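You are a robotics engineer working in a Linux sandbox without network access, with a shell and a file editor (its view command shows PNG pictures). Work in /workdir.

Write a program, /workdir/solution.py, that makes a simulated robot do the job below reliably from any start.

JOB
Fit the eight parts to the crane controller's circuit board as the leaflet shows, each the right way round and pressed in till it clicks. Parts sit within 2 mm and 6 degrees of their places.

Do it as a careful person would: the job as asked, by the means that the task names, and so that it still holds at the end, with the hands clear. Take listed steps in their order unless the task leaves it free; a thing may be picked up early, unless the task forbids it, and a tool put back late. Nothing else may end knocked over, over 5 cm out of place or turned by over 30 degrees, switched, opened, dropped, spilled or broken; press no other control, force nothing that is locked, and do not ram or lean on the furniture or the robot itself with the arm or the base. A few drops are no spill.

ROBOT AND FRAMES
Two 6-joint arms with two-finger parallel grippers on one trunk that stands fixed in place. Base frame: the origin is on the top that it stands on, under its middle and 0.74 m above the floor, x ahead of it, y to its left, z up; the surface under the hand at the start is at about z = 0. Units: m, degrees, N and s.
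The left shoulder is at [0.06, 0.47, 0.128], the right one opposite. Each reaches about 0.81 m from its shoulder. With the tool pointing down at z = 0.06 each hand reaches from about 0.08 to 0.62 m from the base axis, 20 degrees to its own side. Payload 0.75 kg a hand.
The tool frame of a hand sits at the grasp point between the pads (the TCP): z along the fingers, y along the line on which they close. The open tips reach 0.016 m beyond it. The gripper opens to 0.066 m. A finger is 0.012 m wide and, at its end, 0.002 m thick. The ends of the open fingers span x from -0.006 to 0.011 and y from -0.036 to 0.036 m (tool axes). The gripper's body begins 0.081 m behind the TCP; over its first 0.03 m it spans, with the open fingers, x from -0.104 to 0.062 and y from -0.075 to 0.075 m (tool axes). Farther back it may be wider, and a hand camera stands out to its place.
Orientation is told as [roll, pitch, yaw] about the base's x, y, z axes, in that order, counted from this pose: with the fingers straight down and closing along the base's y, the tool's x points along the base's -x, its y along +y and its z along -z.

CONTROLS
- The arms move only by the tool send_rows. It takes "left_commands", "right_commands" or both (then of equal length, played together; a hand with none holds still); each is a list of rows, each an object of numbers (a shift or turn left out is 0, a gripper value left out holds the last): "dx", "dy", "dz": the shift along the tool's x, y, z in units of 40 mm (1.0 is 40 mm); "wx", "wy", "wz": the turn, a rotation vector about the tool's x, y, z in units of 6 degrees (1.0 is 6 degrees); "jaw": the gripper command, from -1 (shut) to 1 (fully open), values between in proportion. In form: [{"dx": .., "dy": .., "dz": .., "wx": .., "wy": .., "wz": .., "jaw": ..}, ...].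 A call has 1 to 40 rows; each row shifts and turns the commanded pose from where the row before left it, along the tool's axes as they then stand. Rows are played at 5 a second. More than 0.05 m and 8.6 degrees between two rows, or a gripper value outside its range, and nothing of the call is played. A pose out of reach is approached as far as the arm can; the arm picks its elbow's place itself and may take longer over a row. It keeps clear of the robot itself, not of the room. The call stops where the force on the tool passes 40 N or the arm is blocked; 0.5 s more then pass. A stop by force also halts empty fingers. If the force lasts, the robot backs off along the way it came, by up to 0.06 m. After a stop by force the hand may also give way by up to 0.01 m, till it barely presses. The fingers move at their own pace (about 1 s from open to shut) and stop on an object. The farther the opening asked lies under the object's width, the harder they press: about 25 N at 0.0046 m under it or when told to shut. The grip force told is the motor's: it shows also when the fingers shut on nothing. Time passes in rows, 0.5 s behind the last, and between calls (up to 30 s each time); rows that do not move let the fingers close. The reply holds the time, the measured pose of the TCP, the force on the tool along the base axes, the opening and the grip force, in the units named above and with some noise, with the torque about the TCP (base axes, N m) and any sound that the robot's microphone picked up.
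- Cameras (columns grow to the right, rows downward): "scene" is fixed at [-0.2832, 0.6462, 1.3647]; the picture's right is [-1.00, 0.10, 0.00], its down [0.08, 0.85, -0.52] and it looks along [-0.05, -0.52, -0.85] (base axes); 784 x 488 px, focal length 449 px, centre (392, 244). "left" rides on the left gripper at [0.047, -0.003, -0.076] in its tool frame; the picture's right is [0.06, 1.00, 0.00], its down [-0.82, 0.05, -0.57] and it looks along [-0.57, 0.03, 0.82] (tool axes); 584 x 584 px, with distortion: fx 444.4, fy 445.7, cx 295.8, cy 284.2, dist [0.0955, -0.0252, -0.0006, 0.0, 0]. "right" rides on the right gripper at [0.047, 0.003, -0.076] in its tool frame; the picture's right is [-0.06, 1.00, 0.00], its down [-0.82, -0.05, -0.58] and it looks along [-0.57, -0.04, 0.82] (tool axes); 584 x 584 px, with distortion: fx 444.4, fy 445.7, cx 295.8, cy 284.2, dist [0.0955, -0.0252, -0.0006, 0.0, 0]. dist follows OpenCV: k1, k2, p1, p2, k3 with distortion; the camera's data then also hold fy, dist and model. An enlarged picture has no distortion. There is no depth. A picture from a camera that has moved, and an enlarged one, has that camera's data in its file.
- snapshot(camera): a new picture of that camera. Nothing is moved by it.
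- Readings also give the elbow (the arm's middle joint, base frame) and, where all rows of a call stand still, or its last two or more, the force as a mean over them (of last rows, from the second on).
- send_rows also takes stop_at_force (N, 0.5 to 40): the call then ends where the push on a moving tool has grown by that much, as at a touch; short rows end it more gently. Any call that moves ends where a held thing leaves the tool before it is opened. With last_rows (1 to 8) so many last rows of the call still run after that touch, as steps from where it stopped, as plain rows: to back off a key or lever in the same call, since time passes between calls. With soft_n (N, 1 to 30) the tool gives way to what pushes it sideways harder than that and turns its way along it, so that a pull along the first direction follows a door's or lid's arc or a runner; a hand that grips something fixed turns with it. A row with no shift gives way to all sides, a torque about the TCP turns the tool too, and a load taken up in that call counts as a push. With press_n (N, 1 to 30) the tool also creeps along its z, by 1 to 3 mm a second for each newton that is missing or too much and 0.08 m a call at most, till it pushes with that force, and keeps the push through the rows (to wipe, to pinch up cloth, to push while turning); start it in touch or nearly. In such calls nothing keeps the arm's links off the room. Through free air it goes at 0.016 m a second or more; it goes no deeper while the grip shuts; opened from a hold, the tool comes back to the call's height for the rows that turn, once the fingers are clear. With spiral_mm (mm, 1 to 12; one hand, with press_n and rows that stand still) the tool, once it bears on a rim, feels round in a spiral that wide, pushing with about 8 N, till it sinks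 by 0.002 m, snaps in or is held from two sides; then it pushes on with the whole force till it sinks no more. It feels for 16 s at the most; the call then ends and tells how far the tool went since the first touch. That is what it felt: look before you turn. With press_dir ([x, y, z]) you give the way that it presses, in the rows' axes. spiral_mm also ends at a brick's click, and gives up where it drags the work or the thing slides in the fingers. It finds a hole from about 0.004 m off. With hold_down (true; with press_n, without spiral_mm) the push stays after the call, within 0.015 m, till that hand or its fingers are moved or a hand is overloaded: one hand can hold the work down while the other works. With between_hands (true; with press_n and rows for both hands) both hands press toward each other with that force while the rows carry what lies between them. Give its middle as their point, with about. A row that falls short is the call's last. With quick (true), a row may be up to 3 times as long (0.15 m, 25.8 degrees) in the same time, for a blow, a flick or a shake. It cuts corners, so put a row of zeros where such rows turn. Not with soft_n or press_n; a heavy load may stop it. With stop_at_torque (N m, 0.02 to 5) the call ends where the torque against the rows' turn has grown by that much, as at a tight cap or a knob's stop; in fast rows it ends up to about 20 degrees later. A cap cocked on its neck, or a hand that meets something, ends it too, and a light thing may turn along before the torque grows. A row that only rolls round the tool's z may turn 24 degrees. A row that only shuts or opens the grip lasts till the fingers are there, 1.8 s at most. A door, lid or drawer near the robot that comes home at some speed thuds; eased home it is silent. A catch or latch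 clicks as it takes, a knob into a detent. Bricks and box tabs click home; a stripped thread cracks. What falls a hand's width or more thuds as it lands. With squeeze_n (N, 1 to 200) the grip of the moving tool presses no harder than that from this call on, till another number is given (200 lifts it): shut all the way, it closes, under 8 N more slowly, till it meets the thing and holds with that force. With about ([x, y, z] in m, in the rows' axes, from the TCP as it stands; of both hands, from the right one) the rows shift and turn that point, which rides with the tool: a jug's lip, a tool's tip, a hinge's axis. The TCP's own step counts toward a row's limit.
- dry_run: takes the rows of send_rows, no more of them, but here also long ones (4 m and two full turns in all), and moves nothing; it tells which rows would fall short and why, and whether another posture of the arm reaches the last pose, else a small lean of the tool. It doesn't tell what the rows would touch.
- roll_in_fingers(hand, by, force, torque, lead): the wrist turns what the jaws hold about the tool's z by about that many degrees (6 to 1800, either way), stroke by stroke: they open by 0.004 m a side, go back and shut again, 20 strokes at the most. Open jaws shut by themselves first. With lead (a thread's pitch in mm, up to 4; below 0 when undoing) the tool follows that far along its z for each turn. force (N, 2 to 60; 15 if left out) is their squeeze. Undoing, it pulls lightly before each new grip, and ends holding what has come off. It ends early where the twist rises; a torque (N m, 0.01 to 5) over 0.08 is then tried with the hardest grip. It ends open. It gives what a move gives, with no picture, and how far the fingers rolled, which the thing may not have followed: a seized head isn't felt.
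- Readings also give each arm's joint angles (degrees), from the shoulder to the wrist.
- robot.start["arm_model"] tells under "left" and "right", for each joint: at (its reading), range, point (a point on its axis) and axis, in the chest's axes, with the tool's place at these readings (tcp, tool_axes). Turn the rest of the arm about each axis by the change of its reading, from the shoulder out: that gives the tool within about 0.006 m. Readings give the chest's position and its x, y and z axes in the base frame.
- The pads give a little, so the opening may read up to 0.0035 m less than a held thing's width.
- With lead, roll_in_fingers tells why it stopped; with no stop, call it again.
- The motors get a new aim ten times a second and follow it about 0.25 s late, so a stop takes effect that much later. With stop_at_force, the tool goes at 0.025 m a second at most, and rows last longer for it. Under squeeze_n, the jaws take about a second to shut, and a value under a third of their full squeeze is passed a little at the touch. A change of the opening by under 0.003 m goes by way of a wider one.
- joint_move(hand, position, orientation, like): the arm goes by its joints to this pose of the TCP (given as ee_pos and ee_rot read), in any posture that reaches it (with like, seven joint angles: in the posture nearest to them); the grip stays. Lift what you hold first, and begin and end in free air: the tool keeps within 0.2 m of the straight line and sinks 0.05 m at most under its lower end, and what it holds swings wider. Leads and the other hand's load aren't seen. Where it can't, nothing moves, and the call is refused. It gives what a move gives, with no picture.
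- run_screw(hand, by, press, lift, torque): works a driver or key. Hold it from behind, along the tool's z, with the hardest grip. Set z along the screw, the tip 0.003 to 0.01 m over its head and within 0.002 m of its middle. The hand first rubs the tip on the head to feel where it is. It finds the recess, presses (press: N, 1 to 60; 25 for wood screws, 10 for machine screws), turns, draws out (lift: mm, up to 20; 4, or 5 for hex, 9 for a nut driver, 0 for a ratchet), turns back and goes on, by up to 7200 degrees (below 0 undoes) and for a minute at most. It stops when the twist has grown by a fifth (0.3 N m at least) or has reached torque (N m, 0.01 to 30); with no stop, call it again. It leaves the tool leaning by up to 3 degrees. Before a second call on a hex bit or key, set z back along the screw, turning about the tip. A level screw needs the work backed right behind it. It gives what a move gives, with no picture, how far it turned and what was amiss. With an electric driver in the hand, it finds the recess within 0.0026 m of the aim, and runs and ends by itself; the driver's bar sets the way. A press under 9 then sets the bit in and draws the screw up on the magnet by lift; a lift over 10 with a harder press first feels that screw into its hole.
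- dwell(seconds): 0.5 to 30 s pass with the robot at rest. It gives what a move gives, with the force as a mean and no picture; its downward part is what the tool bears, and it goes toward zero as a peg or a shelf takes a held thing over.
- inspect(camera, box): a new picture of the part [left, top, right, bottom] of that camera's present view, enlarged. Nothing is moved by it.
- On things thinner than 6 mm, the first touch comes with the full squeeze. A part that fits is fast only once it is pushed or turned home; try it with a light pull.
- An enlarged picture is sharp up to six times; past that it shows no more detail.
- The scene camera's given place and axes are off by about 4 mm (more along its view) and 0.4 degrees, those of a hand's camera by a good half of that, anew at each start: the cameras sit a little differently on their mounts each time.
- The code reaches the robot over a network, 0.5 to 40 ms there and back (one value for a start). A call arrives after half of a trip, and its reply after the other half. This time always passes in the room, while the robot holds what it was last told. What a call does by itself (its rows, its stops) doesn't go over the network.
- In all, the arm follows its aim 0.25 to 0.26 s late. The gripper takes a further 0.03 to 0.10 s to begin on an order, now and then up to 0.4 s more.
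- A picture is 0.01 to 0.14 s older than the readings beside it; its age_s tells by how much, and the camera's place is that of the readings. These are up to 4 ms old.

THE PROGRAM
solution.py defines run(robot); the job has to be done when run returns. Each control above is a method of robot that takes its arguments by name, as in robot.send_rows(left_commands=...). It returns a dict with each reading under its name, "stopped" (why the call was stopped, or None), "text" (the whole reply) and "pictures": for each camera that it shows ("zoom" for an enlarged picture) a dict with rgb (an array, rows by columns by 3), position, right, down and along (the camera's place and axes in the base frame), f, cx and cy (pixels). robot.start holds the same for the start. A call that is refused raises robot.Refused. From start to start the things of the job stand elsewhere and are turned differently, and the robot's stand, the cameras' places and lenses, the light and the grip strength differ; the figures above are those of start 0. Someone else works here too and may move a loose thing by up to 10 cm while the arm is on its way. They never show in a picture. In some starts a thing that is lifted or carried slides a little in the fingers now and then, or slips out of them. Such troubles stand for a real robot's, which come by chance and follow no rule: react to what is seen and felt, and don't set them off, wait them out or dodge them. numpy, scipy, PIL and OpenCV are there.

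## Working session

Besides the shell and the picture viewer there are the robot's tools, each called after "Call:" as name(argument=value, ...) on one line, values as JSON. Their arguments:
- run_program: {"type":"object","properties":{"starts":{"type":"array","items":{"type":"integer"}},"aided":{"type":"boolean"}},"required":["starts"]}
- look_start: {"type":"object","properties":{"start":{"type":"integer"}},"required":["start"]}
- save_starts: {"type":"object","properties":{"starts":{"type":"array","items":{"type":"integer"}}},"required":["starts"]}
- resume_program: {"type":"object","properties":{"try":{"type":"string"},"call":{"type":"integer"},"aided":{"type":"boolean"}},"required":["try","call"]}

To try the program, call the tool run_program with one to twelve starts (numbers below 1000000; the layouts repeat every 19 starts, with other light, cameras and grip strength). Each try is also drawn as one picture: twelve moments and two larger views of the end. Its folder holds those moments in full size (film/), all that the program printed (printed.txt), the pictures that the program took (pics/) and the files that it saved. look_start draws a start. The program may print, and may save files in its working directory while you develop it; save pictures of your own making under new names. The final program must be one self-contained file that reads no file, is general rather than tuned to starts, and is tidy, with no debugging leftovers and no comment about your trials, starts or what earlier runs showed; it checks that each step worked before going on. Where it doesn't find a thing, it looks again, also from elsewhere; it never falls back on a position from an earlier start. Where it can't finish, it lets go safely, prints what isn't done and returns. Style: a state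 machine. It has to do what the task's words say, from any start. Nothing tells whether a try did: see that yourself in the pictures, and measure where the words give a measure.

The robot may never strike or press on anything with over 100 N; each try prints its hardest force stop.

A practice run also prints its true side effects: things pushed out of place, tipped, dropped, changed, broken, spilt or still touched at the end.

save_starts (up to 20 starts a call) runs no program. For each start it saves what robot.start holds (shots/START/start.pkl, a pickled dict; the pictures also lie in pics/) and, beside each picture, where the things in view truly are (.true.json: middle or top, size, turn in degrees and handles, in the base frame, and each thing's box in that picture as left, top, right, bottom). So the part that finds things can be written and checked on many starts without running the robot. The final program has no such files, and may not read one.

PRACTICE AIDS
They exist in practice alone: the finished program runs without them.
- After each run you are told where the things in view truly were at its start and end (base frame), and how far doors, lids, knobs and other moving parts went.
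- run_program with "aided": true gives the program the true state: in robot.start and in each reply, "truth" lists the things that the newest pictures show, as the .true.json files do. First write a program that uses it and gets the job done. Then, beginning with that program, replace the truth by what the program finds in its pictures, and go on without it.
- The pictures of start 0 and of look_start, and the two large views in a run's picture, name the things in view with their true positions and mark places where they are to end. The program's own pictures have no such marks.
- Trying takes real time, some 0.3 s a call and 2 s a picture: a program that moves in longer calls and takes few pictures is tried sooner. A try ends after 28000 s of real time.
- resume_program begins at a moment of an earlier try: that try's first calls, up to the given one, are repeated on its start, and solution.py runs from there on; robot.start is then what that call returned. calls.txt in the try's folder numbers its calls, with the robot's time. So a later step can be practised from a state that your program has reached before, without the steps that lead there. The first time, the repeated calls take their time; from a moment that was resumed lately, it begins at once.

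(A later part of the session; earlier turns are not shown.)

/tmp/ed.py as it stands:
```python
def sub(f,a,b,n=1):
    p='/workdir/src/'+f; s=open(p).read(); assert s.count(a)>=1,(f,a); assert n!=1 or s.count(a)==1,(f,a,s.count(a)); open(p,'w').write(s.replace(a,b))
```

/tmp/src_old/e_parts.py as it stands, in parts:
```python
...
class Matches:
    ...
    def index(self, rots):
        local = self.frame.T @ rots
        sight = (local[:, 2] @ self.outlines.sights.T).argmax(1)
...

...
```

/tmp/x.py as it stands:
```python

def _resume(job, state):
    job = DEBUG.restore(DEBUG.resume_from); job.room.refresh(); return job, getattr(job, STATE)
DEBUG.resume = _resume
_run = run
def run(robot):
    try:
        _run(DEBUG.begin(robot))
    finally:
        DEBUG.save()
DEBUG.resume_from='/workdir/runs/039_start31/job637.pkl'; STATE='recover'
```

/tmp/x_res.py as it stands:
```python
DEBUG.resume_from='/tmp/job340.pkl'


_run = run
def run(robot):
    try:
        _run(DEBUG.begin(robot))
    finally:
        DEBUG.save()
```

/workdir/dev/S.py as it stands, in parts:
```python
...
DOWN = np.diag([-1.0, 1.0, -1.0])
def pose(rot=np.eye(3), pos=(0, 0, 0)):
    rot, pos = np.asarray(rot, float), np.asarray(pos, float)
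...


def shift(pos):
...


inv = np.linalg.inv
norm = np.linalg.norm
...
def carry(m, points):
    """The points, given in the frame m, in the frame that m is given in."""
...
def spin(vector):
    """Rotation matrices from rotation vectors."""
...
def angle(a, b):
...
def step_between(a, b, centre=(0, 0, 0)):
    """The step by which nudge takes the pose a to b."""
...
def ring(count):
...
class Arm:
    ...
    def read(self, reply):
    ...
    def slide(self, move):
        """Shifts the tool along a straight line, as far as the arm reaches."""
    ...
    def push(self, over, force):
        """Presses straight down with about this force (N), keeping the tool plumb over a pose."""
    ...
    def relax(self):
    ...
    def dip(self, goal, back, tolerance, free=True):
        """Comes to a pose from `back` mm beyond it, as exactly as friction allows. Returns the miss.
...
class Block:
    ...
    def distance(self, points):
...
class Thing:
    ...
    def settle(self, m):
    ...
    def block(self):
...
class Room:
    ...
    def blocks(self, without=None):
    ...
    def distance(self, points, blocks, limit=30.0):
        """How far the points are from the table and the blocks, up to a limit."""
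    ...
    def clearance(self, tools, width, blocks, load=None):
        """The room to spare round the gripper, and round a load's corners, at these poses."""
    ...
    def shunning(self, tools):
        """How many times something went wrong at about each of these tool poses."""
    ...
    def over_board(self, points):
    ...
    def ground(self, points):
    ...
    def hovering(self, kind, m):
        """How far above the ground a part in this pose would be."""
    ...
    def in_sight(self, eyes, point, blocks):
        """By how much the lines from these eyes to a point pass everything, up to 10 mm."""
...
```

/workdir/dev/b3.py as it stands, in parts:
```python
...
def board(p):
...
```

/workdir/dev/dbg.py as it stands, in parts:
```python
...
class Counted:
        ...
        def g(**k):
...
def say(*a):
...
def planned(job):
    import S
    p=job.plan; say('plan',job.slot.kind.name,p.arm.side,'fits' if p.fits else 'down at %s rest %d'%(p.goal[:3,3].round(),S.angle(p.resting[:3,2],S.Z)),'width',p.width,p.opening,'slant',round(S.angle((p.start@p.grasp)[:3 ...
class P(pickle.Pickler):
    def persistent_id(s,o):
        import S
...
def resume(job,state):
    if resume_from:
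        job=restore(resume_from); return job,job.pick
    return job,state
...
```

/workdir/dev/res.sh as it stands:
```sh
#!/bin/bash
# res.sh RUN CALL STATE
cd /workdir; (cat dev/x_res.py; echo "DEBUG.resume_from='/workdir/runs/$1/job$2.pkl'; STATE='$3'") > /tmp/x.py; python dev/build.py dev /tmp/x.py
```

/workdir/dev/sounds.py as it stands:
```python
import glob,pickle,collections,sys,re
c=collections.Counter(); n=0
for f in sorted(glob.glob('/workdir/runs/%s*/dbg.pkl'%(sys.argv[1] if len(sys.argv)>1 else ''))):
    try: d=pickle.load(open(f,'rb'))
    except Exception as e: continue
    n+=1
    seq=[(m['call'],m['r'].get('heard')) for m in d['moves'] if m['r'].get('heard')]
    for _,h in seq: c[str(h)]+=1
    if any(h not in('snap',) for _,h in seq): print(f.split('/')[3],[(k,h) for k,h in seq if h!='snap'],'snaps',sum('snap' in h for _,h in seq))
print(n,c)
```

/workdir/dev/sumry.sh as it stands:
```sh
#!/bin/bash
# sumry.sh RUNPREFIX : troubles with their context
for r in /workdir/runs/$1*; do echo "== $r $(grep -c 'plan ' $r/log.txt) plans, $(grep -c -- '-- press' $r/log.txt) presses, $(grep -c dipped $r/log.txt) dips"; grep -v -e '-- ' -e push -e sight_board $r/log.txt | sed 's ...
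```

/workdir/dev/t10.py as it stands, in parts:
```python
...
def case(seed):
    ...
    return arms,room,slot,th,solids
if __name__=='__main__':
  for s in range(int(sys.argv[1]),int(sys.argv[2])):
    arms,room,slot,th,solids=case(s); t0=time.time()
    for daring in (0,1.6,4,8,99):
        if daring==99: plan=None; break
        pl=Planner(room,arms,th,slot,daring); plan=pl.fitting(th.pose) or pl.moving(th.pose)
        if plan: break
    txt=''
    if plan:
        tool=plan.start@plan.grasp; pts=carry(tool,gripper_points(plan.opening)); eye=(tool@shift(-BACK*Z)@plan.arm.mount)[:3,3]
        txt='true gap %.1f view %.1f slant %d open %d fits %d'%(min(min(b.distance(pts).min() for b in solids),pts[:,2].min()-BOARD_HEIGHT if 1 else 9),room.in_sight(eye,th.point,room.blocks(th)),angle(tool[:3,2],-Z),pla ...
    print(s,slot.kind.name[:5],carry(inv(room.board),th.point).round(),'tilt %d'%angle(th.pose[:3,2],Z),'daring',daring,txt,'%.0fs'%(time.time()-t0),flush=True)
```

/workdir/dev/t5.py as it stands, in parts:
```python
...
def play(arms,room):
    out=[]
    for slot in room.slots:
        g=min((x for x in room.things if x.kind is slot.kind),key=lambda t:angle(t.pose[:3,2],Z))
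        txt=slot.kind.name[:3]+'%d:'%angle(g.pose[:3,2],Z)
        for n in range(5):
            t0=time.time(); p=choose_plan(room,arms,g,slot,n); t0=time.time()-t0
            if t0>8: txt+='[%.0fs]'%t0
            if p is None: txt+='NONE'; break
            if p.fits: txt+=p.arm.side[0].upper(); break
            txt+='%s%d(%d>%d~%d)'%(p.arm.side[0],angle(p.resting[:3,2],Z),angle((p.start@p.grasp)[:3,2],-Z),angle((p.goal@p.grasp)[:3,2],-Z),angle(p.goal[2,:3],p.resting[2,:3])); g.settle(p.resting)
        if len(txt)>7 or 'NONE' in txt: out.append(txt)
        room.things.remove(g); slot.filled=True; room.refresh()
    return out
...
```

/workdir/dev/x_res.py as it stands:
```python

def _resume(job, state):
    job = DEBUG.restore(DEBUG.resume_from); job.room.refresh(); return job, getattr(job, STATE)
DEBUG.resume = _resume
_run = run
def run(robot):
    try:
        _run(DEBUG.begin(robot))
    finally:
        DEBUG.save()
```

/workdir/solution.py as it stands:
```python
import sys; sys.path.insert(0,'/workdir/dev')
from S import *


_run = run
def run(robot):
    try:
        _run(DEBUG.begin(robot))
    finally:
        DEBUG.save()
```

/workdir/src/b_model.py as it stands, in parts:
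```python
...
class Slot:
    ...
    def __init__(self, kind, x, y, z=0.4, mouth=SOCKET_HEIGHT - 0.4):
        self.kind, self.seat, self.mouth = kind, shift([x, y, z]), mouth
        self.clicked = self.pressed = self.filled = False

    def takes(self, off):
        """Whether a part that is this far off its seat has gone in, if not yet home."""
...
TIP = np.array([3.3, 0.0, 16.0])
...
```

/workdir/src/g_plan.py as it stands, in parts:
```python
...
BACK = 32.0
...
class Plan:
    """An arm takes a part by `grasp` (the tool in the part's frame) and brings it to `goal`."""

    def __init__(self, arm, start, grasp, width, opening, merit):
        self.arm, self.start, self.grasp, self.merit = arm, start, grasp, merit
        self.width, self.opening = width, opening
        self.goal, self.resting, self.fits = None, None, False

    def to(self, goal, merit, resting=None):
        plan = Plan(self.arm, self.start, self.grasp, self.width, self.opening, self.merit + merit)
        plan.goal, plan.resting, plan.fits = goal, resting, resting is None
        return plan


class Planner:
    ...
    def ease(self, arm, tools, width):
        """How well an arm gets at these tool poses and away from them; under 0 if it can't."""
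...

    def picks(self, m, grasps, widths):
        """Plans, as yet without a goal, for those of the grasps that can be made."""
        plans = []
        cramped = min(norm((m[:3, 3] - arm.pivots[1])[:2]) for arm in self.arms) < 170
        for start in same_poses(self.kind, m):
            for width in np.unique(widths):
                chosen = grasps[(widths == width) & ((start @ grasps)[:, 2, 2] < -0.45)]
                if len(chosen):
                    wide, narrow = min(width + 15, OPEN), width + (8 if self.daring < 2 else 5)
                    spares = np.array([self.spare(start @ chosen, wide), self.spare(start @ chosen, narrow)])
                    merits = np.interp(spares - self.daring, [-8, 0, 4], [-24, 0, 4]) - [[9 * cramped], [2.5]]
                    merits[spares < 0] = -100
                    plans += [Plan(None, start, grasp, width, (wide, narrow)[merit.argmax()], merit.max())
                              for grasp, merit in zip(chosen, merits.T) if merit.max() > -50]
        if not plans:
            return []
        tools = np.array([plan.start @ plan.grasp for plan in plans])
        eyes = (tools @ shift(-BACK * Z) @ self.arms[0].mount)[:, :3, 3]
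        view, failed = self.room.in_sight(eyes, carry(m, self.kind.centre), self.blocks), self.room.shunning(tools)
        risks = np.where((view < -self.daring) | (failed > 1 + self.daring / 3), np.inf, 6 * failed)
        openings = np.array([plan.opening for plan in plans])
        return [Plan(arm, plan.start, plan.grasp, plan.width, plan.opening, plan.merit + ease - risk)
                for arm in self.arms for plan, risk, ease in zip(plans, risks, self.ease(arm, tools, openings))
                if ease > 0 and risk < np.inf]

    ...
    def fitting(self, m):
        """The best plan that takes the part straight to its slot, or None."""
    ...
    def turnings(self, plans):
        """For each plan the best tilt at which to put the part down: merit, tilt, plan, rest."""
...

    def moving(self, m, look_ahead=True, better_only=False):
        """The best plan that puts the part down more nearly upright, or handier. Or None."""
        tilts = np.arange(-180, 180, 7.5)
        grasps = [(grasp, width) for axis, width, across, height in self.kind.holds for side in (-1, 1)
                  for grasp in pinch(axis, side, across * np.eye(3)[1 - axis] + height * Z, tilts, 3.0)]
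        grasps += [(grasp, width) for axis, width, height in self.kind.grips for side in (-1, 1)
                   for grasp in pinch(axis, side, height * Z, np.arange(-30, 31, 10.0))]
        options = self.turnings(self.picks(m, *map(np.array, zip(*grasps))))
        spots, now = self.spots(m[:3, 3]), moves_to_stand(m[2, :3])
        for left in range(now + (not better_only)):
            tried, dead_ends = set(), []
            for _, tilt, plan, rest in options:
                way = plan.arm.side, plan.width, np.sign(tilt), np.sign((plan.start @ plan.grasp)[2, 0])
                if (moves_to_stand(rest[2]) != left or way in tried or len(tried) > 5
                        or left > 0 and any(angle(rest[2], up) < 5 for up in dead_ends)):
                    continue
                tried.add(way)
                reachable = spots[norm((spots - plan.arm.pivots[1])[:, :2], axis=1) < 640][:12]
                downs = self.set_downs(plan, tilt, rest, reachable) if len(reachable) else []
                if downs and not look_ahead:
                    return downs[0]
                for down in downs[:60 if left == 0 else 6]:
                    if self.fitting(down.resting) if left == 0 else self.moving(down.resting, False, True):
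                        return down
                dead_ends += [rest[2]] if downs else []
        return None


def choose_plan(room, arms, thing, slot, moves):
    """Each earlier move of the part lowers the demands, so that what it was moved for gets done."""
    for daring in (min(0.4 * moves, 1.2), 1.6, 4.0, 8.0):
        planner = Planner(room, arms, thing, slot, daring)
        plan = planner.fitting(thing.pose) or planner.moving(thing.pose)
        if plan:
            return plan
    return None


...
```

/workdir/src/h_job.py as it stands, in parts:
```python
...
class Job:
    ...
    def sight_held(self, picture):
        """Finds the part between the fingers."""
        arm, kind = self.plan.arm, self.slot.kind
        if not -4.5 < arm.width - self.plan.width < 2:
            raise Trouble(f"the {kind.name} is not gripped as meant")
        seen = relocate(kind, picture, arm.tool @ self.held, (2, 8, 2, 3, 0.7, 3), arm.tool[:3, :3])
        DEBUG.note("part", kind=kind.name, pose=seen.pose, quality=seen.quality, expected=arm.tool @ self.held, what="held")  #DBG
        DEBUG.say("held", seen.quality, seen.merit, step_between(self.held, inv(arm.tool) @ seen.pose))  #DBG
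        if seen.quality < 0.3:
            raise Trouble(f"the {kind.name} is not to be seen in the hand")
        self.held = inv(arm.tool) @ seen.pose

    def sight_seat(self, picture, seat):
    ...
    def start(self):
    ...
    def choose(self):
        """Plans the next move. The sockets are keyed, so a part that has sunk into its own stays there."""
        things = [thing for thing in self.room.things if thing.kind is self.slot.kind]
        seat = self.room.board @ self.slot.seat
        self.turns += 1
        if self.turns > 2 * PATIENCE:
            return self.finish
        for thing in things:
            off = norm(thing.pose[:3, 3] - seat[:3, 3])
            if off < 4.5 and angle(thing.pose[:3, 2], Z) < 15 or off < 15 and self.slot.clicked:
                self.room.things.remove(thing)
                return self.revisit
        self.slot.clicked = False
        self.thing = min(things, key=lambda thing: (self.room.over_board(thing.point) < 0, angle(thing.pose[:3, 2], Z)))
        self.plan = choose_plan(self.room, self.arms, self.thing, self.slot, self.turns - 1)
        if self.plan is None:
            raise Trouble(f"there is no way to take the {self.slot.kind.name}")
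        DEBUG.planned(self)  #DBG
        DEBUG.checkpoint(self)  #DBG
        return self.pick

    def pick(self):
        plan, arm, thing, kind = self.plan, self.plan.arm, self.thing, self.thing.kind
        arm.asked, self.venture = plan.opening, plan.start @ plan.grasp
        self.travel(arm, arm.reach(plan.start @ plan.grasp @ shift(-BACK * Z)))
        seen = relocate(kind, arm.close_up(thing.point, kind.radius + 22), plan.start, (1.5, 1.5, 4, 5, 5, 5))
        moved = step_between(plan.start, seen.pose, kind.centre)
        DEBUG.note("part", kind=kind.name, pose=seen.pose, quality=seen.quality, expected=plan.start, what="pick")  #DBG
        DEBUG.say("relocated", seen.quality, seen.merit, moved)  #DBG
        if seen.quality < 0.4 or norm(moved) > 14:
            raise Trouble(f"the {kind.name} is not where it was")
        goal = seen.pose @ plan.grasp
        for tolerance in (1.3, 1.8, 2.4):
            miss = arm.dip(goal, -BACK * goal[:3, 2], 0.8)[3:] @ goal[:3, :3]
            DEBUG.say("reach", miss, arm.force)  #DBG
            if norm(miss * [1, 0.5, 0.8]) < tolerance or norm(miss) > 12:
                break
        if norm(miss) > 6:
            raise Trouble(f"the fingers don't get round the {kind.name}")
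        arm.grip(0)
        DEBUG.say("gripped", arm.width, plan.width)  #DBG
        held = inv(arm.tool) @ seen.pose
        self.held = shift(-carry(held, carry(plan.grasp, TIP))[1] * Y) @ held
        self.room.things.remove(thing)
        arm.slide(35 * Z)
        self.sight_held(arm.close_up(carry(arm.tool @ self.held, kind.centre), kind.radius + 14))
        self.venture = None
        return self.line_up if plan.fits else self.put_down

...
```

Call:
run_program(starts=[100,101,102,103,104,105], aided=true)

```text
start 100: the program ran to its end; ended at 520 s after 325 calls; force stops 0; side effects: none; picture: runs/041_start100/film.png
truly, at the start (base frame, m): processor module middle [0.3, -0.062, 0.022], turned -7.0 degrees; display module middle [0.357, 0.23, 0.01], turned 132.0 degrees; motor driver middle [0.341, 0.002, 0.012], turned -173.0 degrees; motor driver middle [0.171, 0.126, 0.026], turned -49.0 degrees; relay middle [0.282, -0.193, 0.027], turned -149.0 degrees; terminal plug middle [0.23, -0.336, 0.011], turned -27.0 degrees; cartridge fuse middle [0.296, 0.029, 0.025], turned 130.0 degrees; speed knob middle [0.311, -0.114, 0.021], turned 59.0 degrees; circuit leaflet middle [0.476, -0.073, 0.133], turned -92.0 degrees; controller circuit board middle [0.188, -0.035, 0.028], turned -90.0 degrees; circuit kit board middle [0.2, -0.035, 0.009], turned -90.0 degrees; teal club t-shirt middle [0.301, 0.381, 0.038], its own corners (two of the hem, then the upper outer ends) [[0.219, 0.394, 0.002], [0.311, 0.408, 0.002], [0.32, 0.281, 0.001], [0.245, 0.457, 0.002]], the middle of its top edge [0.391, 0.322, 0.001], 16% lying open; teal club t-shirt middle [0.304, -0.506, 0.035], its own corners (two of the hem, then the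 upper outer ends) [[0.331, -0.55, 0.001], [0.293, -0.51, 0.001], [0.329, -0.396, 0.001], [0.338, -0.477, 0.001]], the middle of its top edge [0.323, -0.483, 0.066], 16% lying open
truly, at the end (base frame, m): processor module middle [0.162, 0.019, 0.033], turned -90.0 degrees; display module middle [0.216, 0.02, 0.035], turned -90.0 degrees; motor driver middle [0.162, -0.035, 0.037], turned -90.0 degrees; motor driver middle [0.216, -0.035, 0.037], turned -90.0 degrees; relay middle [0.216, -0.074, 0.039], turned -90.0 degrees; terminal plug middle [0.216, -0.107, 0.036], turned -90.0 degrees; cartridge fuse middle [0.162, -0.108, 0.036], turned -90.0 degrees; speed knob middle [0.162, -0.073, 0.04], turned -179.0 degrees; teal club t-shirt middle [0.301, 0.381, 0.038], its own corners (two of the hem, then the upper outer ends) [[0.219, 0.394, 0.002], [0.311, 0.408, 0.002], [0.32, 0.281, 0.001], [0.245, 0.457, 0.002]], the middle of its top edge [0.391, 0.322, 0.001], 16% lying open; teal club t-shirt middle [0.304, -0.506, 0.035], its own corners (two of the hem, then the upper outer ends) [[0.331, -0.55, 0.001], [0.293, -0.51, 0.001], [0.329, -0.396, 0.001], [0.338, -0.477, 0.001]], the middle of its top edge [0.323, -0.483, 0.066], 16% lying open; folded club t-shirt middle [-0.01, -0.713, 0.031], turned -89.0 degrees; controller circuit board middle [0.188, -0.035, 0.028], turned -90.0 degrees; folded club t-shirt middle [-0.001, -0.708, 0.01], turned -91.0 degrees; circuit kit board middle [0.2, -0.035, 0.009], turned -90.0 degrees
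All eight parts are fitted.

start 101: the program ran to its end; ended at 540 s after 336 calls; force stops 0; side effects: none; picture: runs/041_start101/film.png
truly, at the start (base frame, m): processor module middle [0.251, 0.184, 0.009], turned -47.0 degrees; display module middle [0.178, 0.091, 0.024], turned 31.0 degrees; motor driver middle [0.193, -0.084, 0.026], turned 26.0 degrees; motor driver middle [0.414, 0.105, 0.026], turned 33.0 degrees; relay middle [0.182, -0.363, 0.009], turned -123.0 degrees; cartridge fuse middle [0.271, 0.037, 0.025], turned 75.0 degrees; speed knob middle [0.195, 0.032, 0.021], turned -173.0 degrees; controller circuit board middle [0.288, -0.085, 0.028], turned -90.0 degrees; circuit kit board middle [0.3, -0.085, 0.009], turned -90.0 degrees; circuit leaflet middle [0.552, -0.039, 0.133], turned -90.0 degrees; teal club t-shirt middle [0.401, 0.331, 0.038], its own corners (two of the hem, then the upper outer ends) [[0.319, 0.344, 0.002], [0.411, 0.358, 0.002], [0.42, 0.231, 0.001], [0.345, 0.407, 0.002]], the middle of its top edge [0.491, 0.272, 0.001], 16% lying open; teal club t-shirt middle [0.404, -0.557, 0.035], its own corners (two of the hem, then the upper outer ends) [[0.43, -0.6, 0.001], [0.393, -0.56, 0.001], [0.429, -0.447, 0.001], [0.438, -0.527, 0.001]], the middle of its top edge [0.423, -0.533, 0.066], 16% lying open
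truly, at the end (base frame, m): processor module middle [0.262, -0.03, 0.033], turned -90.0 degrees; display module middle [0.316, -0.03, 0.035], turned -90.0 degrees; motor driver middle [0.261, -0.085, 0.037], turned -90.0 degrees; motor driver middle [0.315, -0.085, 0.037], turned -90.0 degrees; relay middle [0.316, -0.124, 0.039], turned -90.0 degrees; terminal plug middle [0.315, -0.157, 0.036], turned -90.0 degrees; cartridge fuse middle [0.261, -0.157, 0.036], turned 90.0 degrees; speed knob middle [0.261, -0.123, 0.04], turned -15.0 degrees; teal club t-shirt middle [0.401, 0.331, 0.038], its own corners (two of the hem, then the upper outer ends) [[0.319, 0.344, 0.002], [0.411, 0.358, 0.002], [0.42, 0.231, 0.001], [0.345, 0.407, 0.002]], the middle of its top edge [0.491, 0.272, 0.001], 16% lying open; teal club t-shirt middle [0.404, -0.557, 0.035], its own corners (two of the hem, then the upper outer ends) [[0.43, -0.6, 0.001], [0.393, -0.56, 0.001], [0.429, -0.447, 0.001], [0.438, -0.527, 0.001]], the middle of its top edge [0.423, -0.533, 0.066], 16% lying open; controller circuit board middle [0.287, -0.085, 0.028], turned -90.0 degrees; circuit kit board middle [0.3, -0.085, 0.009], turned -90.0 degrees; folded club t-shirt middle [0.09, -0.763, 0.031], turned -89.0 degrees; folded club t-shirt middle [0.098, -0.758, 0.01], turned -91.0 degrees
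All eight parts are fitted.

start 102: the program ran to its end; ended at 758 s after 451 calls; force stops 0; side effects: none; picture: runs/041_start102/film.png
truly, at the start (base frame, m): processor module middle [0.143, 0.05, 0.022], turned -21.0 degrees; display module middle [0.192, 0.227, 0.01], turned -37.0 degrees; motor driver middle [0.353, 0.198, 0.011], turned -154.0 degrees; motor driver middle [0.359, 0.017, 0.011], turned 146.0 degrees; terminal plug middle [0.086, -0.085, 0.025], turned 60.0 degrees; cartridge fuse middle [0.15, -0.212, 0.025], turned 95.0 degrees; speed knob middle [0.062, -0.251, 0.008], turned -28.0 degrees; teal club t-shirt middle [0.304, -0.556, 0.035], its own corners (two of the hem, then the upper outer ends) [[0.331, -0.6, 0.001], [0.293, -0.56, 0.001], [0.329, -0.446, 0.001], [0.338, -0.527, 0.001]], the middle of its top edge [0.323, -0.533, 0.066], 16% lying open; teal club t-shirt middle [0.301, 0.331, 0.038], its own corners (two of the hem, then the upper outer ends) [[0.219, 0.344, 0.002], [0.311, 0.358, 0.002], [0.32, 0.231, 0.001], [0.245, 0.407, 0.002]], the middle of its top edge [0.391, 0.272, 0.001], 16% lying open; circuit leaflet middle [0.478, -0.111, 0.133], turned -90.0 degrees
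truly, at the end (base frame, m): processor module middle [0.162, -0.03, 0.033], turned -90.0 degrees; display module middle [0.216, -0.03, 0.035], turned -90.0 degrees; motor driver middle [0.216, -0.085, 0.037], turned -90.0 degrees; motor driver middle [0.162, -0.085, 0.037], turned -90.0 degrees; relay middle [0.216, -0.123, 0.039], turned -90.0 degrees; terminal plug middle [0.216, -0.157, 0.036], turned -90.0 degrees; cartridge fuse middle [0.162, -0.157, 0.036], turned 90.0 degrees; speed knob middle [0.162, -0.123, 0.04], turned -34.0 degrees; teal club t-shirt middle [0.301, 0.331, 0.038], its own corners (two of the hem, then the upper outer ends) [[0.219, 0.344, 0.002], [0.311, 0.358, 0.002], [0.32, 0.231, 0.001], [0.245, 0.407, 0.002]], the middle of its top edge [0.391, 0.272, 0.001], 16% lying open; teal club t-shirt middle [0.304, -0.556, 0.035], its own corners (two of the hem, then the upper outer ends) [[0.331, -0.6, 0.001], [0.293, -0.56, 0.001], [0.329, -0.446, 0.001], [0.338, -0.527, 0.001]], the middle of its top edge [0.323, -0.533, 0.066], 16% lying open; controller circuit board middle [0.188, -0.085, 0.028], turned -90.0 degrees; circuit kit board middle [0.2, -0.085, 0.009], turned -90.0 degrees; circuit leaflet middle [0.478, -0.111, 0.133], turned -90.0 degrees
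All eight parts are fitted.

start 103: the program ran to its end; ended at 720 s after 431 calls; force stops 0; side effects: none; picture: runs/041_start103/film.png
truly, at the start (base frame, m): processor module middle [0.314, 0.128, 0.022], turned 71.0 degrees; display module middle [0.128, 0.251, 0.01], turned 65.0 degrees; motor driver middle [0.355, 0.22, 0.012], turned -92.0 degrees; terminal plug middle [0.306, -0.184, 0.025], turned -39.0 degrees; speed knob middle [0.105, -0.313, 0.008], turned -105.0 degrees; circuit leaflet middle [0.481, -0.056, 0.133], turned -90.0 degrees; teal club t-shirt middle [0.301, 0.381, 0.038], its own corners (two of the hem, then the upper outer ends) [[0.219, 0.394, 0.002], [0.311, 0.408, 0.002], [0.32, 0.281, 0.001], [0.245, 0.457, 0.002]], the middle of its top edge [0.391, 0.322, 0.001], 16% lying open; controller circuit board middle [0.188, -0.035, 0.028], turned -90.0 degrees; circuit kit board middle [0.2, -0.035, 0.009], turned -90.0 degrees; teal club t-shirt middle [0.304, -0.506, 0.035], its own corners (two of the hem, then the upper outer ends) [[0.331, -0.55, 0.001], [0.293, -0.51, 0.001], [0.329, -0.396, 0.001], [0.338, -0.477, 0.001]], the middle of its top edge [0.323, -0.483, 0.066], 16% lying open
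truly, at the end (base frame, m): processor module middle [0.162, 0.02, 0.033], turned -90.0 degrees; display module middle [0.216, 0.02, 0.035], turned -90.0 degrees; motor driver middle [0.216, -0.035, 0.037], turned -90.0 degrees; motor driver middle [0.162, -0.035, 0.037], turned -89.0 degrees; relay middle [0.216, -0.073, 0.039], turned -90.0 degrees; terminal plug middle [0.216, -0.107, 0.036], turned -89.0 degrees; cartridge fuse middle [0.162, -0.107, 0.036], turned -89.0 degrees; speed knob middle [0.162, -0.073, 0.04], turned -1.0 degrees; teal club t-shirt middle [0.301, 0.381, 0.038], its own corners (two of the hem, then the upper outer ends) [[0.219, 0.394, 0.002], [0.311, 0.408, 0.002], [0.32, 0.281, 0.001], [0.245, 0.457, 0.002]], the middle of its top edge [0.391, 0.322, 0.001], 16% lying open; teal club t-shirt middle [0.304, -0.506, 0.035], its own corners (two of the hem, then the upper outer ends) [[0.331, -0.55, 0.001], [0.293, -0.51, 0.001], [0.329, -0.396, 0.001], [0.338, -0.477, 0.001]], the middle of its top edge [0.323, -0.483, 0.066], 16% lying open; controller circuit board middle [0.188, -0.035, 0.028], turned -90.0 degrees; folded club t-shirt middle [-0.01, -0.713, 0.031], turned -89.0 degrees; folded club t-shirt middle [-0.001, -0.708, 0.01], turned -91.0 degrees; circuit kit board middle [0.2, -0.035, 0.009], turned -90.0 degrees
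All eight parts are fitted.

start 104: the program ran to its end; ended at 674 s after 410 calls; force stops 0; side effects: none; picture: runs/041_start104/film.png
truly, at the start (base frame, m): processor module middle [0.413, -0.017, 0.022], turned -66.0 degrees; display module middle [0.145, -0.117, 0.017], turned -165.0 degrees; motor driver middle [0.157, 0.149, 0.012], turned 130.0 degrees; motor driver middle [0.387, -0.106, 0.026], turned 128.0 degrees; relay middle [0.196, -0.164, 0.027], turned -79.0 degrees; terminal plug middle [0.187, -0.017, 0.025], turned -175.0 degrees; controller circuit board middle [0.288, -0.035, 0.028], turned -90.0 degrees; circuit kit board middle [0.3, -0.035, 0.009], turned -90.0 degrees; circuit leaflet middle [0.568, -0.059, 0.133], turned -93.0 degrees; teal club t-shirt middle [0.404, -0.507, 0.035], its own corners (two of the hem, then the upper outer ends) [[0.43, -0.55, 0.001], [0.393, -0.51, 0.001], [0.429, -0.397, 0.001], [0.438, -0.477, 0.001]], the middle of its top edge [0.423, -0.483, 0.066], 16% lying open; teal club t-shirt middle [0.401, 0.381, 0.038], its own corners (two of the hem, then the upper outer ends) [[0.319, 0.394, 0.002], [0.411, 0.408, 0.002], [0.42, 0.281, 0.001], [0.345, 0.457, 0.002]], the middle of its top edge [0.491, 0.322, 0.001], 16% lying open
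truly, at the end (base frame, m): processor module middle [0.262, 0.019, 0.033], turned -90.0 degrees; display module middle [0.316, 0.02, 0.035], turned -90.0 degrees; motor driver middle [0.316, -0.035, 0.037], turned -90.0 degrees; motor driver middle [0.262, -0.036, 0.037], turned -90.0 degrees; relay middle [0.316, -0.074, 0.039], turned -90.0 degrees; terminal plug middle [0.316, -0.107, 0.036], turned -90.0 degrees; cartridge fuse middle [0.262, -0.108, 0.036], turned -89.0 degrees; speed knob middle [0.262, -0.074, 0.04], turned 150.0 degrees; teal club t-shirt middle [0.401, 0.381, 0.038], its own corners (two of the hem, then the upper outer ends) [[0.319, 0.394, 0.002], [0.411, 0.408, 0.002], [0.42, 0.281, 0.001], [0.345, 0.457, 0.002]], the middle of its top edge [0.491, 0.322, 0.001], 16% lying open; teal club t-shirt middle [0.404, -0.507, 0.035], its own corners (two of the hem, then the upper outer ends) [[0.43, -0.55, 0.001], [0.393, -0.51, 0.001], [0.429, -0.397, 0.001], [0.438, -0.477, 0.001]], the middle of its top edge [0.423, -0.483, 0.066], 16% lying open; folded club t-shirt middle [0.09, -0.713, 0.031], turned -89.0 degrees; folded club t-shirt middle [0.098, -0.708, 0.01], turned -91.0 degrees; controller circuit board middle [0.288, -0.035, 0.028], turned -90.0 degrees
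All eight parts are fitted.

start 105: the program ran to its end; ended at 589 s after 353 calls; force stops 0; side effects: none; picture: runs/041_start105/film.png
truly, at the start (base frame, m): processor module middle [0.087, 0.238, 0.008], turned 180.0 degrees; display module middle [0.306, 0.255, 0.01], turned 178.0 degrees; motor driver middle [0.342, 0.09, 0.012], turned -72.0 degrees; motor driver middle [0.09, 0.099, 0.026], turned 156.0 degrees; relay middle [0.194, -0.349, 0.014], turned 125.0 degrees; terminal plug middle [0.304, -0.134, 0.025], turned 142.0 degrees; speed knob middle [0.299, 0.081, 0.021], turned 36.0 degrees; circuit leaflet middle [0.47, -0.035, 0.133], turned -90.0 degrees; controller circuit board middle [0.188, -0.035, 0.028], turned -90.0 degrees; circuit kit board middle [0.2, -0.035, 0.009], turned -90.0 degrees; teal club t-shirt middle [0.304, -0.507, 0.035], its own corners (two of the hem, then the upper outer ends) [[0.33, -0.55, 0.001], [0.293, -0.51, 0.001], [0.329, -0.397, 0.001], [0.338, -0.477, 0.001]], the middle of its top edge [0.323, -0.483, 0.066], 16% lying open; teal club t-shirt middle [0.301, 0.381, 0.038], its own corners (two of the hem, then the upper outer ends) [[0.219, 0.394, 0.002], [0.311, 0.408, 0.002], [0.32, 0.281, 0.001], [0.245, 0.457, 0.002]], the middle of its top edge [0.391, 0.322, 0.001], 16% lying open
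truly, at the end (base frame, m): processor module middle [0.161, 0.021, 0.033], turned -90.0 degrees; display module middle [0.215, 0.021, 0.035], turned -90.0 degrees; motor driver middle [0.215, -0.034, 0.037], turned -90.0 degrees; motor driver middle [0.161, -0.034, 0.037], turned -90.0 degrees; relay middle [0.215, -0.073, 0.039], turned -90.0 degrees; terminal plug middle [0.215, -0.106, 0.036], turned -90.0 degrees; cartridge fuse middle [0.161, -0.106, 0.036], turned 91.0 degrees; speed knob middle [0.161, -0.072, 0.04], turned 166.0 degrees; teal club t-shirt middle [0.302, 0.381, 0.038], its own corners (two of the hem, then the upper outer ends) [[0.219, 0.394, 0.002], [0.311, 0.408, 0.002], [0.32, 0.281, 0.001], [0.245, 0.457, 0.002]], the middle of its top edge [0.391, 0.322, 0.001], 16% lying open; teal club t-shirt middle [0.304, -0.507, 0.035], its own corners (two of the hem, then the upper outer ends) [[0.33, -0.55, 0.001], [0.293, -0.51, 0.001], [0.329, -0.397, 0.001], [0.338, -0.477, 0.001]], the middle of its top edge [0.323, -0.483, 0.066], 16% lying open; folded club t-shirt middle [-0.01, -0.713, 0.031], turned -89.0 degrees; controller circuit board middle [0.187, -0.034, 0.028], turned -90.0 degrees; folded club t-shirt middle [-0.002, -0.708, 0.01], turned -91.0 degrees; circuit kit board middle [0.2, -0.035, 0.009], turned -90.0 degrees
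All eight parts are fitted.
```

```bash
cd /workdir; python dev/sounds.py 041; dev/sumry.sh 041; grep -n "def ring" -A4 src/a_geom.py; grep -n "class Shape" -A32 src/a_geom.py | head -60; rm -rf runs/041*/pics
```

```text
6 Counter({'snap': 48})
== /workdir/runs/041_start100 8 plans, 1 presses, 8 dips
== /workdir/runs/041_start101 11 plans, 0 presses, 8 dips
== /workdir/runs/041_start102 16 plans, 0 presses, 8 dips
== /workdir/runs/041_start103 13 plans, 0 presses, 8 dips
== /workdir/runs/041_start104 12 plans, 0 presses, 9 dips
== /workdir/runs/041_start105 11 plans, 0 presses, 8 dips
101:def ring(count):
102-    a = np.arange(count) * 2 * np.pi / count
103-    return np.c_[np.cos(a), np.sin(a)]
104-
105-
125:class Shape:
126-    """Convex solids, with points spread along their edges."""
127-
128-    def __init__(self, solids, spacing):
129-        self.solids = solids
130-        self.planes = [planes_of(corners) for corners, _ in solids]
131-        self.material = np.array([material for _, material in solids] + ["ground"])
132-        self.corners = np.vstack([corners for corners, _ in solids])
133-        self.centre = (self.corners.min(0) + self.corners.max(0)) / 2
134-        self.radius = norm(self.corners - self.centre, axis=1).max()
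135-        points, along = [], []
136-        for corners, _ in solids:
137-            hull = ConvexHull(corners)
138-            for i, neighbours in enumerate(hull.neighbors):
139-                for j in neighbours[neighbours > i]:
140-                    if hull.equations[i, :3] @ hull.equations[j, :3] < 0.9999:
141-                        a, b = corners[np.intersect1d(hull.simplices[i], hull.simplices[j])]
142-                        count = max(1, round(norm(b - a) / spacing))
143-                        points += [a + (b - a) * (k + 0.5) / count for k in range(count)]
144-                        along += [b - a] * count
145-        self.points, self.along = np.array(points), unit(np.array(along))
146-
147-    def cast(self, eye, rays):
148-        """Depth, solid (-1 for none) and face normal of what each ray meets first."""
149-        depth, solid = np.full(len(rays), np.inf), np.full(len(rays), -1)
150-        normal = np.zeros((len(rays), 3))
151-        for k, planes in enumerate(self.planes):
152-            slope = planes[:, :3] @ rays.T
153-            slope[slope == 0] = 1e-12
154-            reach = -(planes[:, :3] @ eye + planes[:, 3])[:, None] / slope
155-            entries = np.where(slope < 0, reach, -np.inf)
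156-            entry, leave = entries.max(0), np.where(slope > 0, reach, np.inf).min(0)
157-            hit = np.flatnonzero((entry < leave) & (entry < depth) & (entry > 0))
```

```bash
cd /workdir; cat > /tmp/e5.py <<'EOF'
exec(open('/tmp/ed.py').read())
sub('g_plan.py','''    """An arm takes a part by `grasp` (the tool in the part's frame) and brings it to `goal`."""
''','''    """An arm takes a part by `grasp` (the tool in the part's frame) and brings it to `goal`.

    With `drag` it doesn't lift the part, but draws it this far over the ground.
    """
''')
sub('g_plan.py','''        self.goal, self.resting, self.fits = None, None, False
''','''        self.goal, self.resting, self.drag, self.fits = None, None, None, False
''')
sub('g_plan.py','''    def picks(self, m, grasps, widths):''','''    def view(self, m, tools):
        """By how much the camera sees past everything to the part as it comes up to these poses."""
        eyes = (tools @ shift(-BACK * Z) @ self.arms[0].mount)[:, :3, 3]
        return self.room.in_sight(eyes, carry(m, self.kind.centre), self.blocks) + self.daring

    def picks(self, m, grasps, widths):''')
sub('g_plan.py','''        eyes = (tools @ shift(-BACK * Z) @ self.arms[0].mount)[:, :3, 3]
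        view, failed = self.room.in_sight(eyes, carry(m, self.kind.centre), self.blocks), self.room.shunning(tools)
        risks = np.where((view < -self.daring) | (failed > 1 + self.daring / 3), np.inf, 6 * failed)
''','''        failed = self.room.shunning(tools)
        risks = np.where((self.view(m, tools) < 0) | (failed > 1 + self.daring / 3), np.inf, 6 * failed)
''')
sub('g_plan.py','''    def moving(self, m, look_ahead=True, better_only=False):
        """The best plan that puts the part down more nearly upright, or handier. Or None."""
        tilts''','''    def takings(self, m):
        """Plans, as yet without a goal, for all the ways to take the part up."""
        tilts''')
sub('g_plan.py','''        options = self.turnings(self.picks(m, *map(np.array, zip(*grasps))))
''','''        return self.picks(m, *map(np.array, zip(*grasps)))

    def dragging(self, m):
        """A plan that draws a hemmed-in part to a freer place, with the shut fingertips on its top. Or None."""
        centre, points = carry(m, self.kind.centre), carry(m, self.kind.points[::4])
        others = [block for block in self.blocks if block.high[2] > points[:, 2].min() + 3]
        moves = np.c_[ring(24), np.zeros(24)][:, None] * np.arange(0, 51, 3.0)[:, None]
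        gaps = np.min([block.distance(points + moves[:, :, None]).min(-1) for block in others], 0)
        free = np.min([block.distance(centre + moves) for block in others], 0)
        passable = np.minimum.accumulate(gaps, 1) > min(gaps[0, 0], 0) - 0.5
        move = moves[passable][(np.minimum(free, 35) - 0.1 * norm(moves, axis=-1))[passable].argmax()]
        rots = spin(np.outer(np.arange(0, 360, 30), Z)) @ DOWN
        tools = pose(rots, np.r_[centre[:2], points[:, 2].max()] - rots @ TIP)
        spare = np.min([self.spare(tools, 0), self.spare(shift(move) @ tools, 0), self.view(m, tools)], 0)
        plans = [Plan(arm, m, inv(m) @ tool, 0, 0, merit) for arm in self.arms for tool, merit in
                 zip(tools, np.where(spare > 0, np.minimum(spare, 6), -100) + self.ease(arm, tools, 0))]
        plan = max(plans, key=lambda plan: plan.merit)
        plan.drag = move
        return plan if plan.merit > 0 and move.any() else None

    def moving(self, m, look_ahead=True, better_only=False):
        """The best plan that puts the part down more nearly upright, or handier. Or None."""
        options = self.turnings(self.takings(m))
''')
sub('g_plan.py','''        plan = planner.fitting(thing.pose) or planner.moving(thing.pose)
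''','''        plan = planner.fitting(thing.pose) or planner.moving(thing.pose)
        if not plan and daring == 1.6 and slot.drags < 4 and not planner.takings(thing.pose):
            plan = planner.dragging(thing.pose)
''')
sub('b_model.py','''        self.clicked = self.pressed = self.filled = False
''','''        self.clicked = self.pressed = self.filled = False
        self.drags = 0
''')
sub('h_job.py','''        return self.pick

    def pick(self):
''','''        return self.approach

    def approach(self):
        """Brings the hand up to the part and sees exactly where it lies."""
''')
sub('h_job.py','''        goal = seen.pose @ plan.grasp
        for tolerance''','''        plan.start = seen.pose
        return self.pick if plan.drag is None else self.drag

    def drag(self):
        plan, arm, thing = self.plan, self.plan.arm, self.thing
        top = plan.start @ plan.grasp
        self.slot.drags += 1
        arm.dip(shift(-2 * Z) @ top, (BACK + 2) * Z, 1.0, False)
        for move in np.linspace(0 * plan.drag, plan.drag, int(norm(plan.drag) / 4) + 2):
            arm.push(shift(move) @ top, 6)
            off = step_between(shift(move) @ top, arm.tool, TIP)[3:]
            DEBUG.say("drag", move, off, arm.force)  #DBG
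            if norm(off[:2]) > 9 or off[2] < -6:
                break
        arm.relax()
        thing.pose, thing.point, self.venture = None, thing.point + (arm.tool - top)[:3, 3] * [1, 1, 0], None
        arm.slide(BACK * Z)
        return self.take_stock

    def pick(self):
        plan, arm, thing, kind = self.plan, self.plan.arm, self.thing, self.thing.kind
        goal = plan.start @ plan.grasp
        for tolerance''')
sub('h_job.py','held = inv(arm.tool) @ seen.pose\n        self.held = shift','held = inv(arm.tool) @ plan.start\n        self.held = shift')
EOF
python /tmp/e5.py; python - <<'EOF'
import re
p='/workdir/dev/dbg.py'; s=open(p).read()
s=s.replace("    p=job.plan; say('plan'","    p=job.plan\n    if p.drag is not None: return say('plan',job.slot.kind.name,p.arm.side,'drag',p.drag)\n    say('plan'").replace('job,job.pick','job,job.approach')
open(p,'w').write(s)
p='/workdir/dev/t5.py'; s=open(p).read()
s=s.replace("            if p.fits:","            if p.drag is not None: txt+='DRAG%s'%p.drag.round()[:2]; slot.drags+=1; g.settle(shift(p.drag)@g.pose); continue\n            if p.fits:").replace('range(5)','range(7)')
open(p,'w').write(s)
p='/workdir/dev/t10.py'; s=open(p).read()
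s=s[:s.index("if __name__")]+'''if __name__=='__main__':
  for s in range(int(sys.argv[1]),int(sys.argv[2])):
    arms,room,slot,th,solids=case(s); t0=time.time(); txt=''; at=carry(inv(room.board),th.point).round()
    for n in range(6):
        plan=choose_plan(room,arms,th,slot,n)
        if not plan or plan.drag is None: break
        txt+='DRAG%s '%(room.board[:3,:3].T@plan.drag).round()[:2]; slot.drags+=1; m=shift(plan.drag)@th.pose; th.settle(shift(-max(room.hovering(slot.kind,m),0)*Z*(room.over_board(m[:3,3])<-8))@m)
    if plan:
        tool=plan.start@plan.grasp; c=room.clearance(tool,plan.opening,room.blocks(th))
        txt+='%s %.1f slant %d open %d fits %d'%('TIGHT' if c<-1.6 else 'clear',c,angle(tool[:3,2],-Z),plan.opening-plan.width,plan.fits)
    print(s,slot.kind.name[:5],at,'tilt %d'%angle(th.pose[:3,2],Z),txt or 'NONE','%.0fs'%(time.time()-t0),flush=True)
'''
open(p,'w').write(s)
EOF
python dev/build.py lib; (timeout 500 python dev/t10.py 0 60 > /tmp/b0.txt 2>&1 & timeout 500 python dev/t10.py 60 120 > /tmp/b1.txt 2>&1; wait); cat /tmp/b0.txt /tmp/b1.txt > /tmp/b.txt; wc -l /tmp/b.txt; grep -E 'DRAG|TIGHT|NONE|rror' /tmp/b.txt
```

```text
120 /tmp/b.txt
5 cartr [54.  2.  6.] tilt 88 DRAG[48.  0.] clear 2.7 slant 1 open 15 fits 0 2s
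9 speed [58. 51. 10.] tilt 90 DRAG[ 0. 24.] clear 0.0 slant 15 open 8 fits 0 2s
15 termi [-85.  41.   8.] tilt 89 DRAG[-23.   6.] clear 2.5 slant 22 open 15 fits 0 2s
33 relay [-28. -51.   9.] tilt 89 DRAG[ -7. -26.] clear -0.3 slant 22 open 15 fits 0 1s
35 motor [-88.  -5.  11.] tilt 108 DRAG[-29.   8.] clear -0.3 slant 41 open 15 fits 0 2s
50 cartr [59.  5.  8.] tilt 88 DRAG[48. -0.] DRAG[13. 46.] clear 2.5 slant 13 open 15 fits 0 3s
72 cartr [-33.   8.   8.] tilt 88 DRAG[9. 0.] clear 1.0 slant 8 open 15 fits 0 2s
73 relay [-82.  38.  17.] tilt 89 DRAG[-24.   0.] clear 4.1 slant 29 open 15 fits 0 1s
77 cartr [-22.  31.   8.] tilt 88 DRAG[-0. 48.] clear 2.0 slant 21 open 15 fits 0 1s
79 speed [62.  3. 10.] tilt 90 DRAG[48. -1.] clear 0.5 slant 44 open 15 fits 0 1s
98 speed [ 7. -1. 10.] tilt 90 DRAG[24. -0.] clear 0.9 slant 30 open 8 fits 0 2s
100 cartr [14. 11.  8.] tilt 89 DRAG[ 21. -12.] clear -1.1 slant 37 open 8 fits 0 2s
101 speed [-25.  30.  10.] tilt 90 DRAG[ 0. 48.] clear 2.1 slant 14 open 15 fits 0 2s
115 termi [18.  5.  8.] tilt 89 DRAG[20. -6.] clear -1.3 slant 29 open 5 fits 0 2s
117 speed [-10.   3.  10.] tilt 90 DRAG[ 3. -2.] TIGHT -3.6 slant 7 open 5 fits 0 3s
118 speed [-23. -52.  10.] tilt 89 DRAG[  0. -24.] clear 1.0 slant 0 open 8 fits 0 2s
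```

```bash
cd /workdir; sed -i 's/job.room.refresh(); return/job.room.refresh(); [s.__dict__.setdefault("drags",0) for s in job.room.slots]; return/' dev/x_res.py; dev/res.sh 039_start31 637 recover; cat solution.py | tail -14
```

```text
import sys; sys.path.insert(0,'/workdir/dev')
from S import *

def _resume(job, state):
    job = DEBUG.restore(DEBUG.resume_from); job.room.refresh(); [s.__dict__.setdefault("drags",0) for s in job.room.slots]; return job, getattr(job, STATE)
DEBUG.resume = _resume
_run = run
def run(robot):
    try:
        _run(DEBUG.begin(robot))
    finally:
        DEBUG.save()
DEBUG.resume_from='/workdir/runs/039_start31/job637.pkl'; STATE='recover'
```

Call:
resume_program(try="039_start31", call=637, aided=true)

```text
start 31: the program ran to its end; ended at 1199 s after 107 calls; force stops 0; side effects: none; picture: runs/042_start31/film.png
truly, at the start (base frame, m): processor module middle [0.319, -0.104, 0.022], turned 16.0 degrees; motor driver middle [0.233, 0.134, 0.026], turned -66.0 degrees; motor driver middle [0.359, 0.119, 0.012], turned -128.0 degrees; terminal plug middle [0.291, -0.171, 0.025], turned 14.0 degrees; cartridge fuse middle [0.249, 0.05, 0.025], turned 64.0 degrees; speed knob middle [0.276, -0.208, 0.021], turned -86.0 degrees; circuit leaflet middle [0.463, -0.066, 0.133], turned -91.0 degrees; controller circuit board middle [0.188, -0.085, 0.028], turned -90.0 degrees; circuit kit board middle [0.2, -0.085, 0.009], turned -90.0 degrees; teal club t-shirt middle [0.301, 0.331, 0.038], its own corners (two of the hem, then the upper outer ends) [[0.219, 0.344, 0.002], [0.311, 0.358, 0.002], [0.32, 0.231, 0.001], [0.245, 0.407, 0.002]], the middle of its top edge [0.391, 0.272, 0.001],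 16% lying open; teal club t-shirt middle [0.304, -0.556, 0.035], its own corners (two of the hem, then the upper outer ends) [[0.331, -0.6, 0.001], [0.293, -0.56, 0.001], [0.329, -0.446, 0.001], [0.338, -0.527, 0.001]], the middle of its top edge [0.323, -0.533, 0.066], 16% lying open
truly, at the end (base frame, m): processor module middle [0.162, -0.031, 0.033], turned -90.0 degrees; display module middle [0.216, -0.031, 0.035], turned -90.0 degrees; motor driver middle [0.216, -0.085, 0.037], turned -90.0 degrees; motor driver middle [0.162, -0.085, 0.037], turned -90.0 degrees; relay middle [0.216, -0.124, 0.039], turned -90.0 degrees; terminal plug middle [0.216, -0.158, 0.036], turned -90.0 degrees; cartridge fuse middle [0.162, -0.158, 0.036], turned -90.0 degrees; speed knob middle [0.162, -0.123, 0.04], turned 164.0 degrees; teal club t-shirt middle [0.301, 0.331, 0.038], its own corners (two of the hem, then the upper outer ends) [[0.219, 0.344, 0.002], [0.311, 0.358, 0.002], [0.32, 0.231, 0.001], [0.245, 0.407, 0.002]], the middle of its top edge [0.391, 0.272, 0.001], 16% lying open; teal club t-shirt middle [0.304, -0.556, 0.035], its own corners (two of the hem, then the upper outer ends) [[0.331, -0.6, 0.001], [0.293, -0.56, 0.001], [0.329, -0.446, 0.001], [0.338, -0.527, 0.001]], the middle of its top edge [0.323, -0.533, 0.066], 16% lying open; controller circuit board middle [0.188, -0.085, 0.028], turned -90.0 degrees; circuit kit board middle [0.2, -0.085, 0.009], turned -90.0 degrees
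All eight parts are fitted.
```

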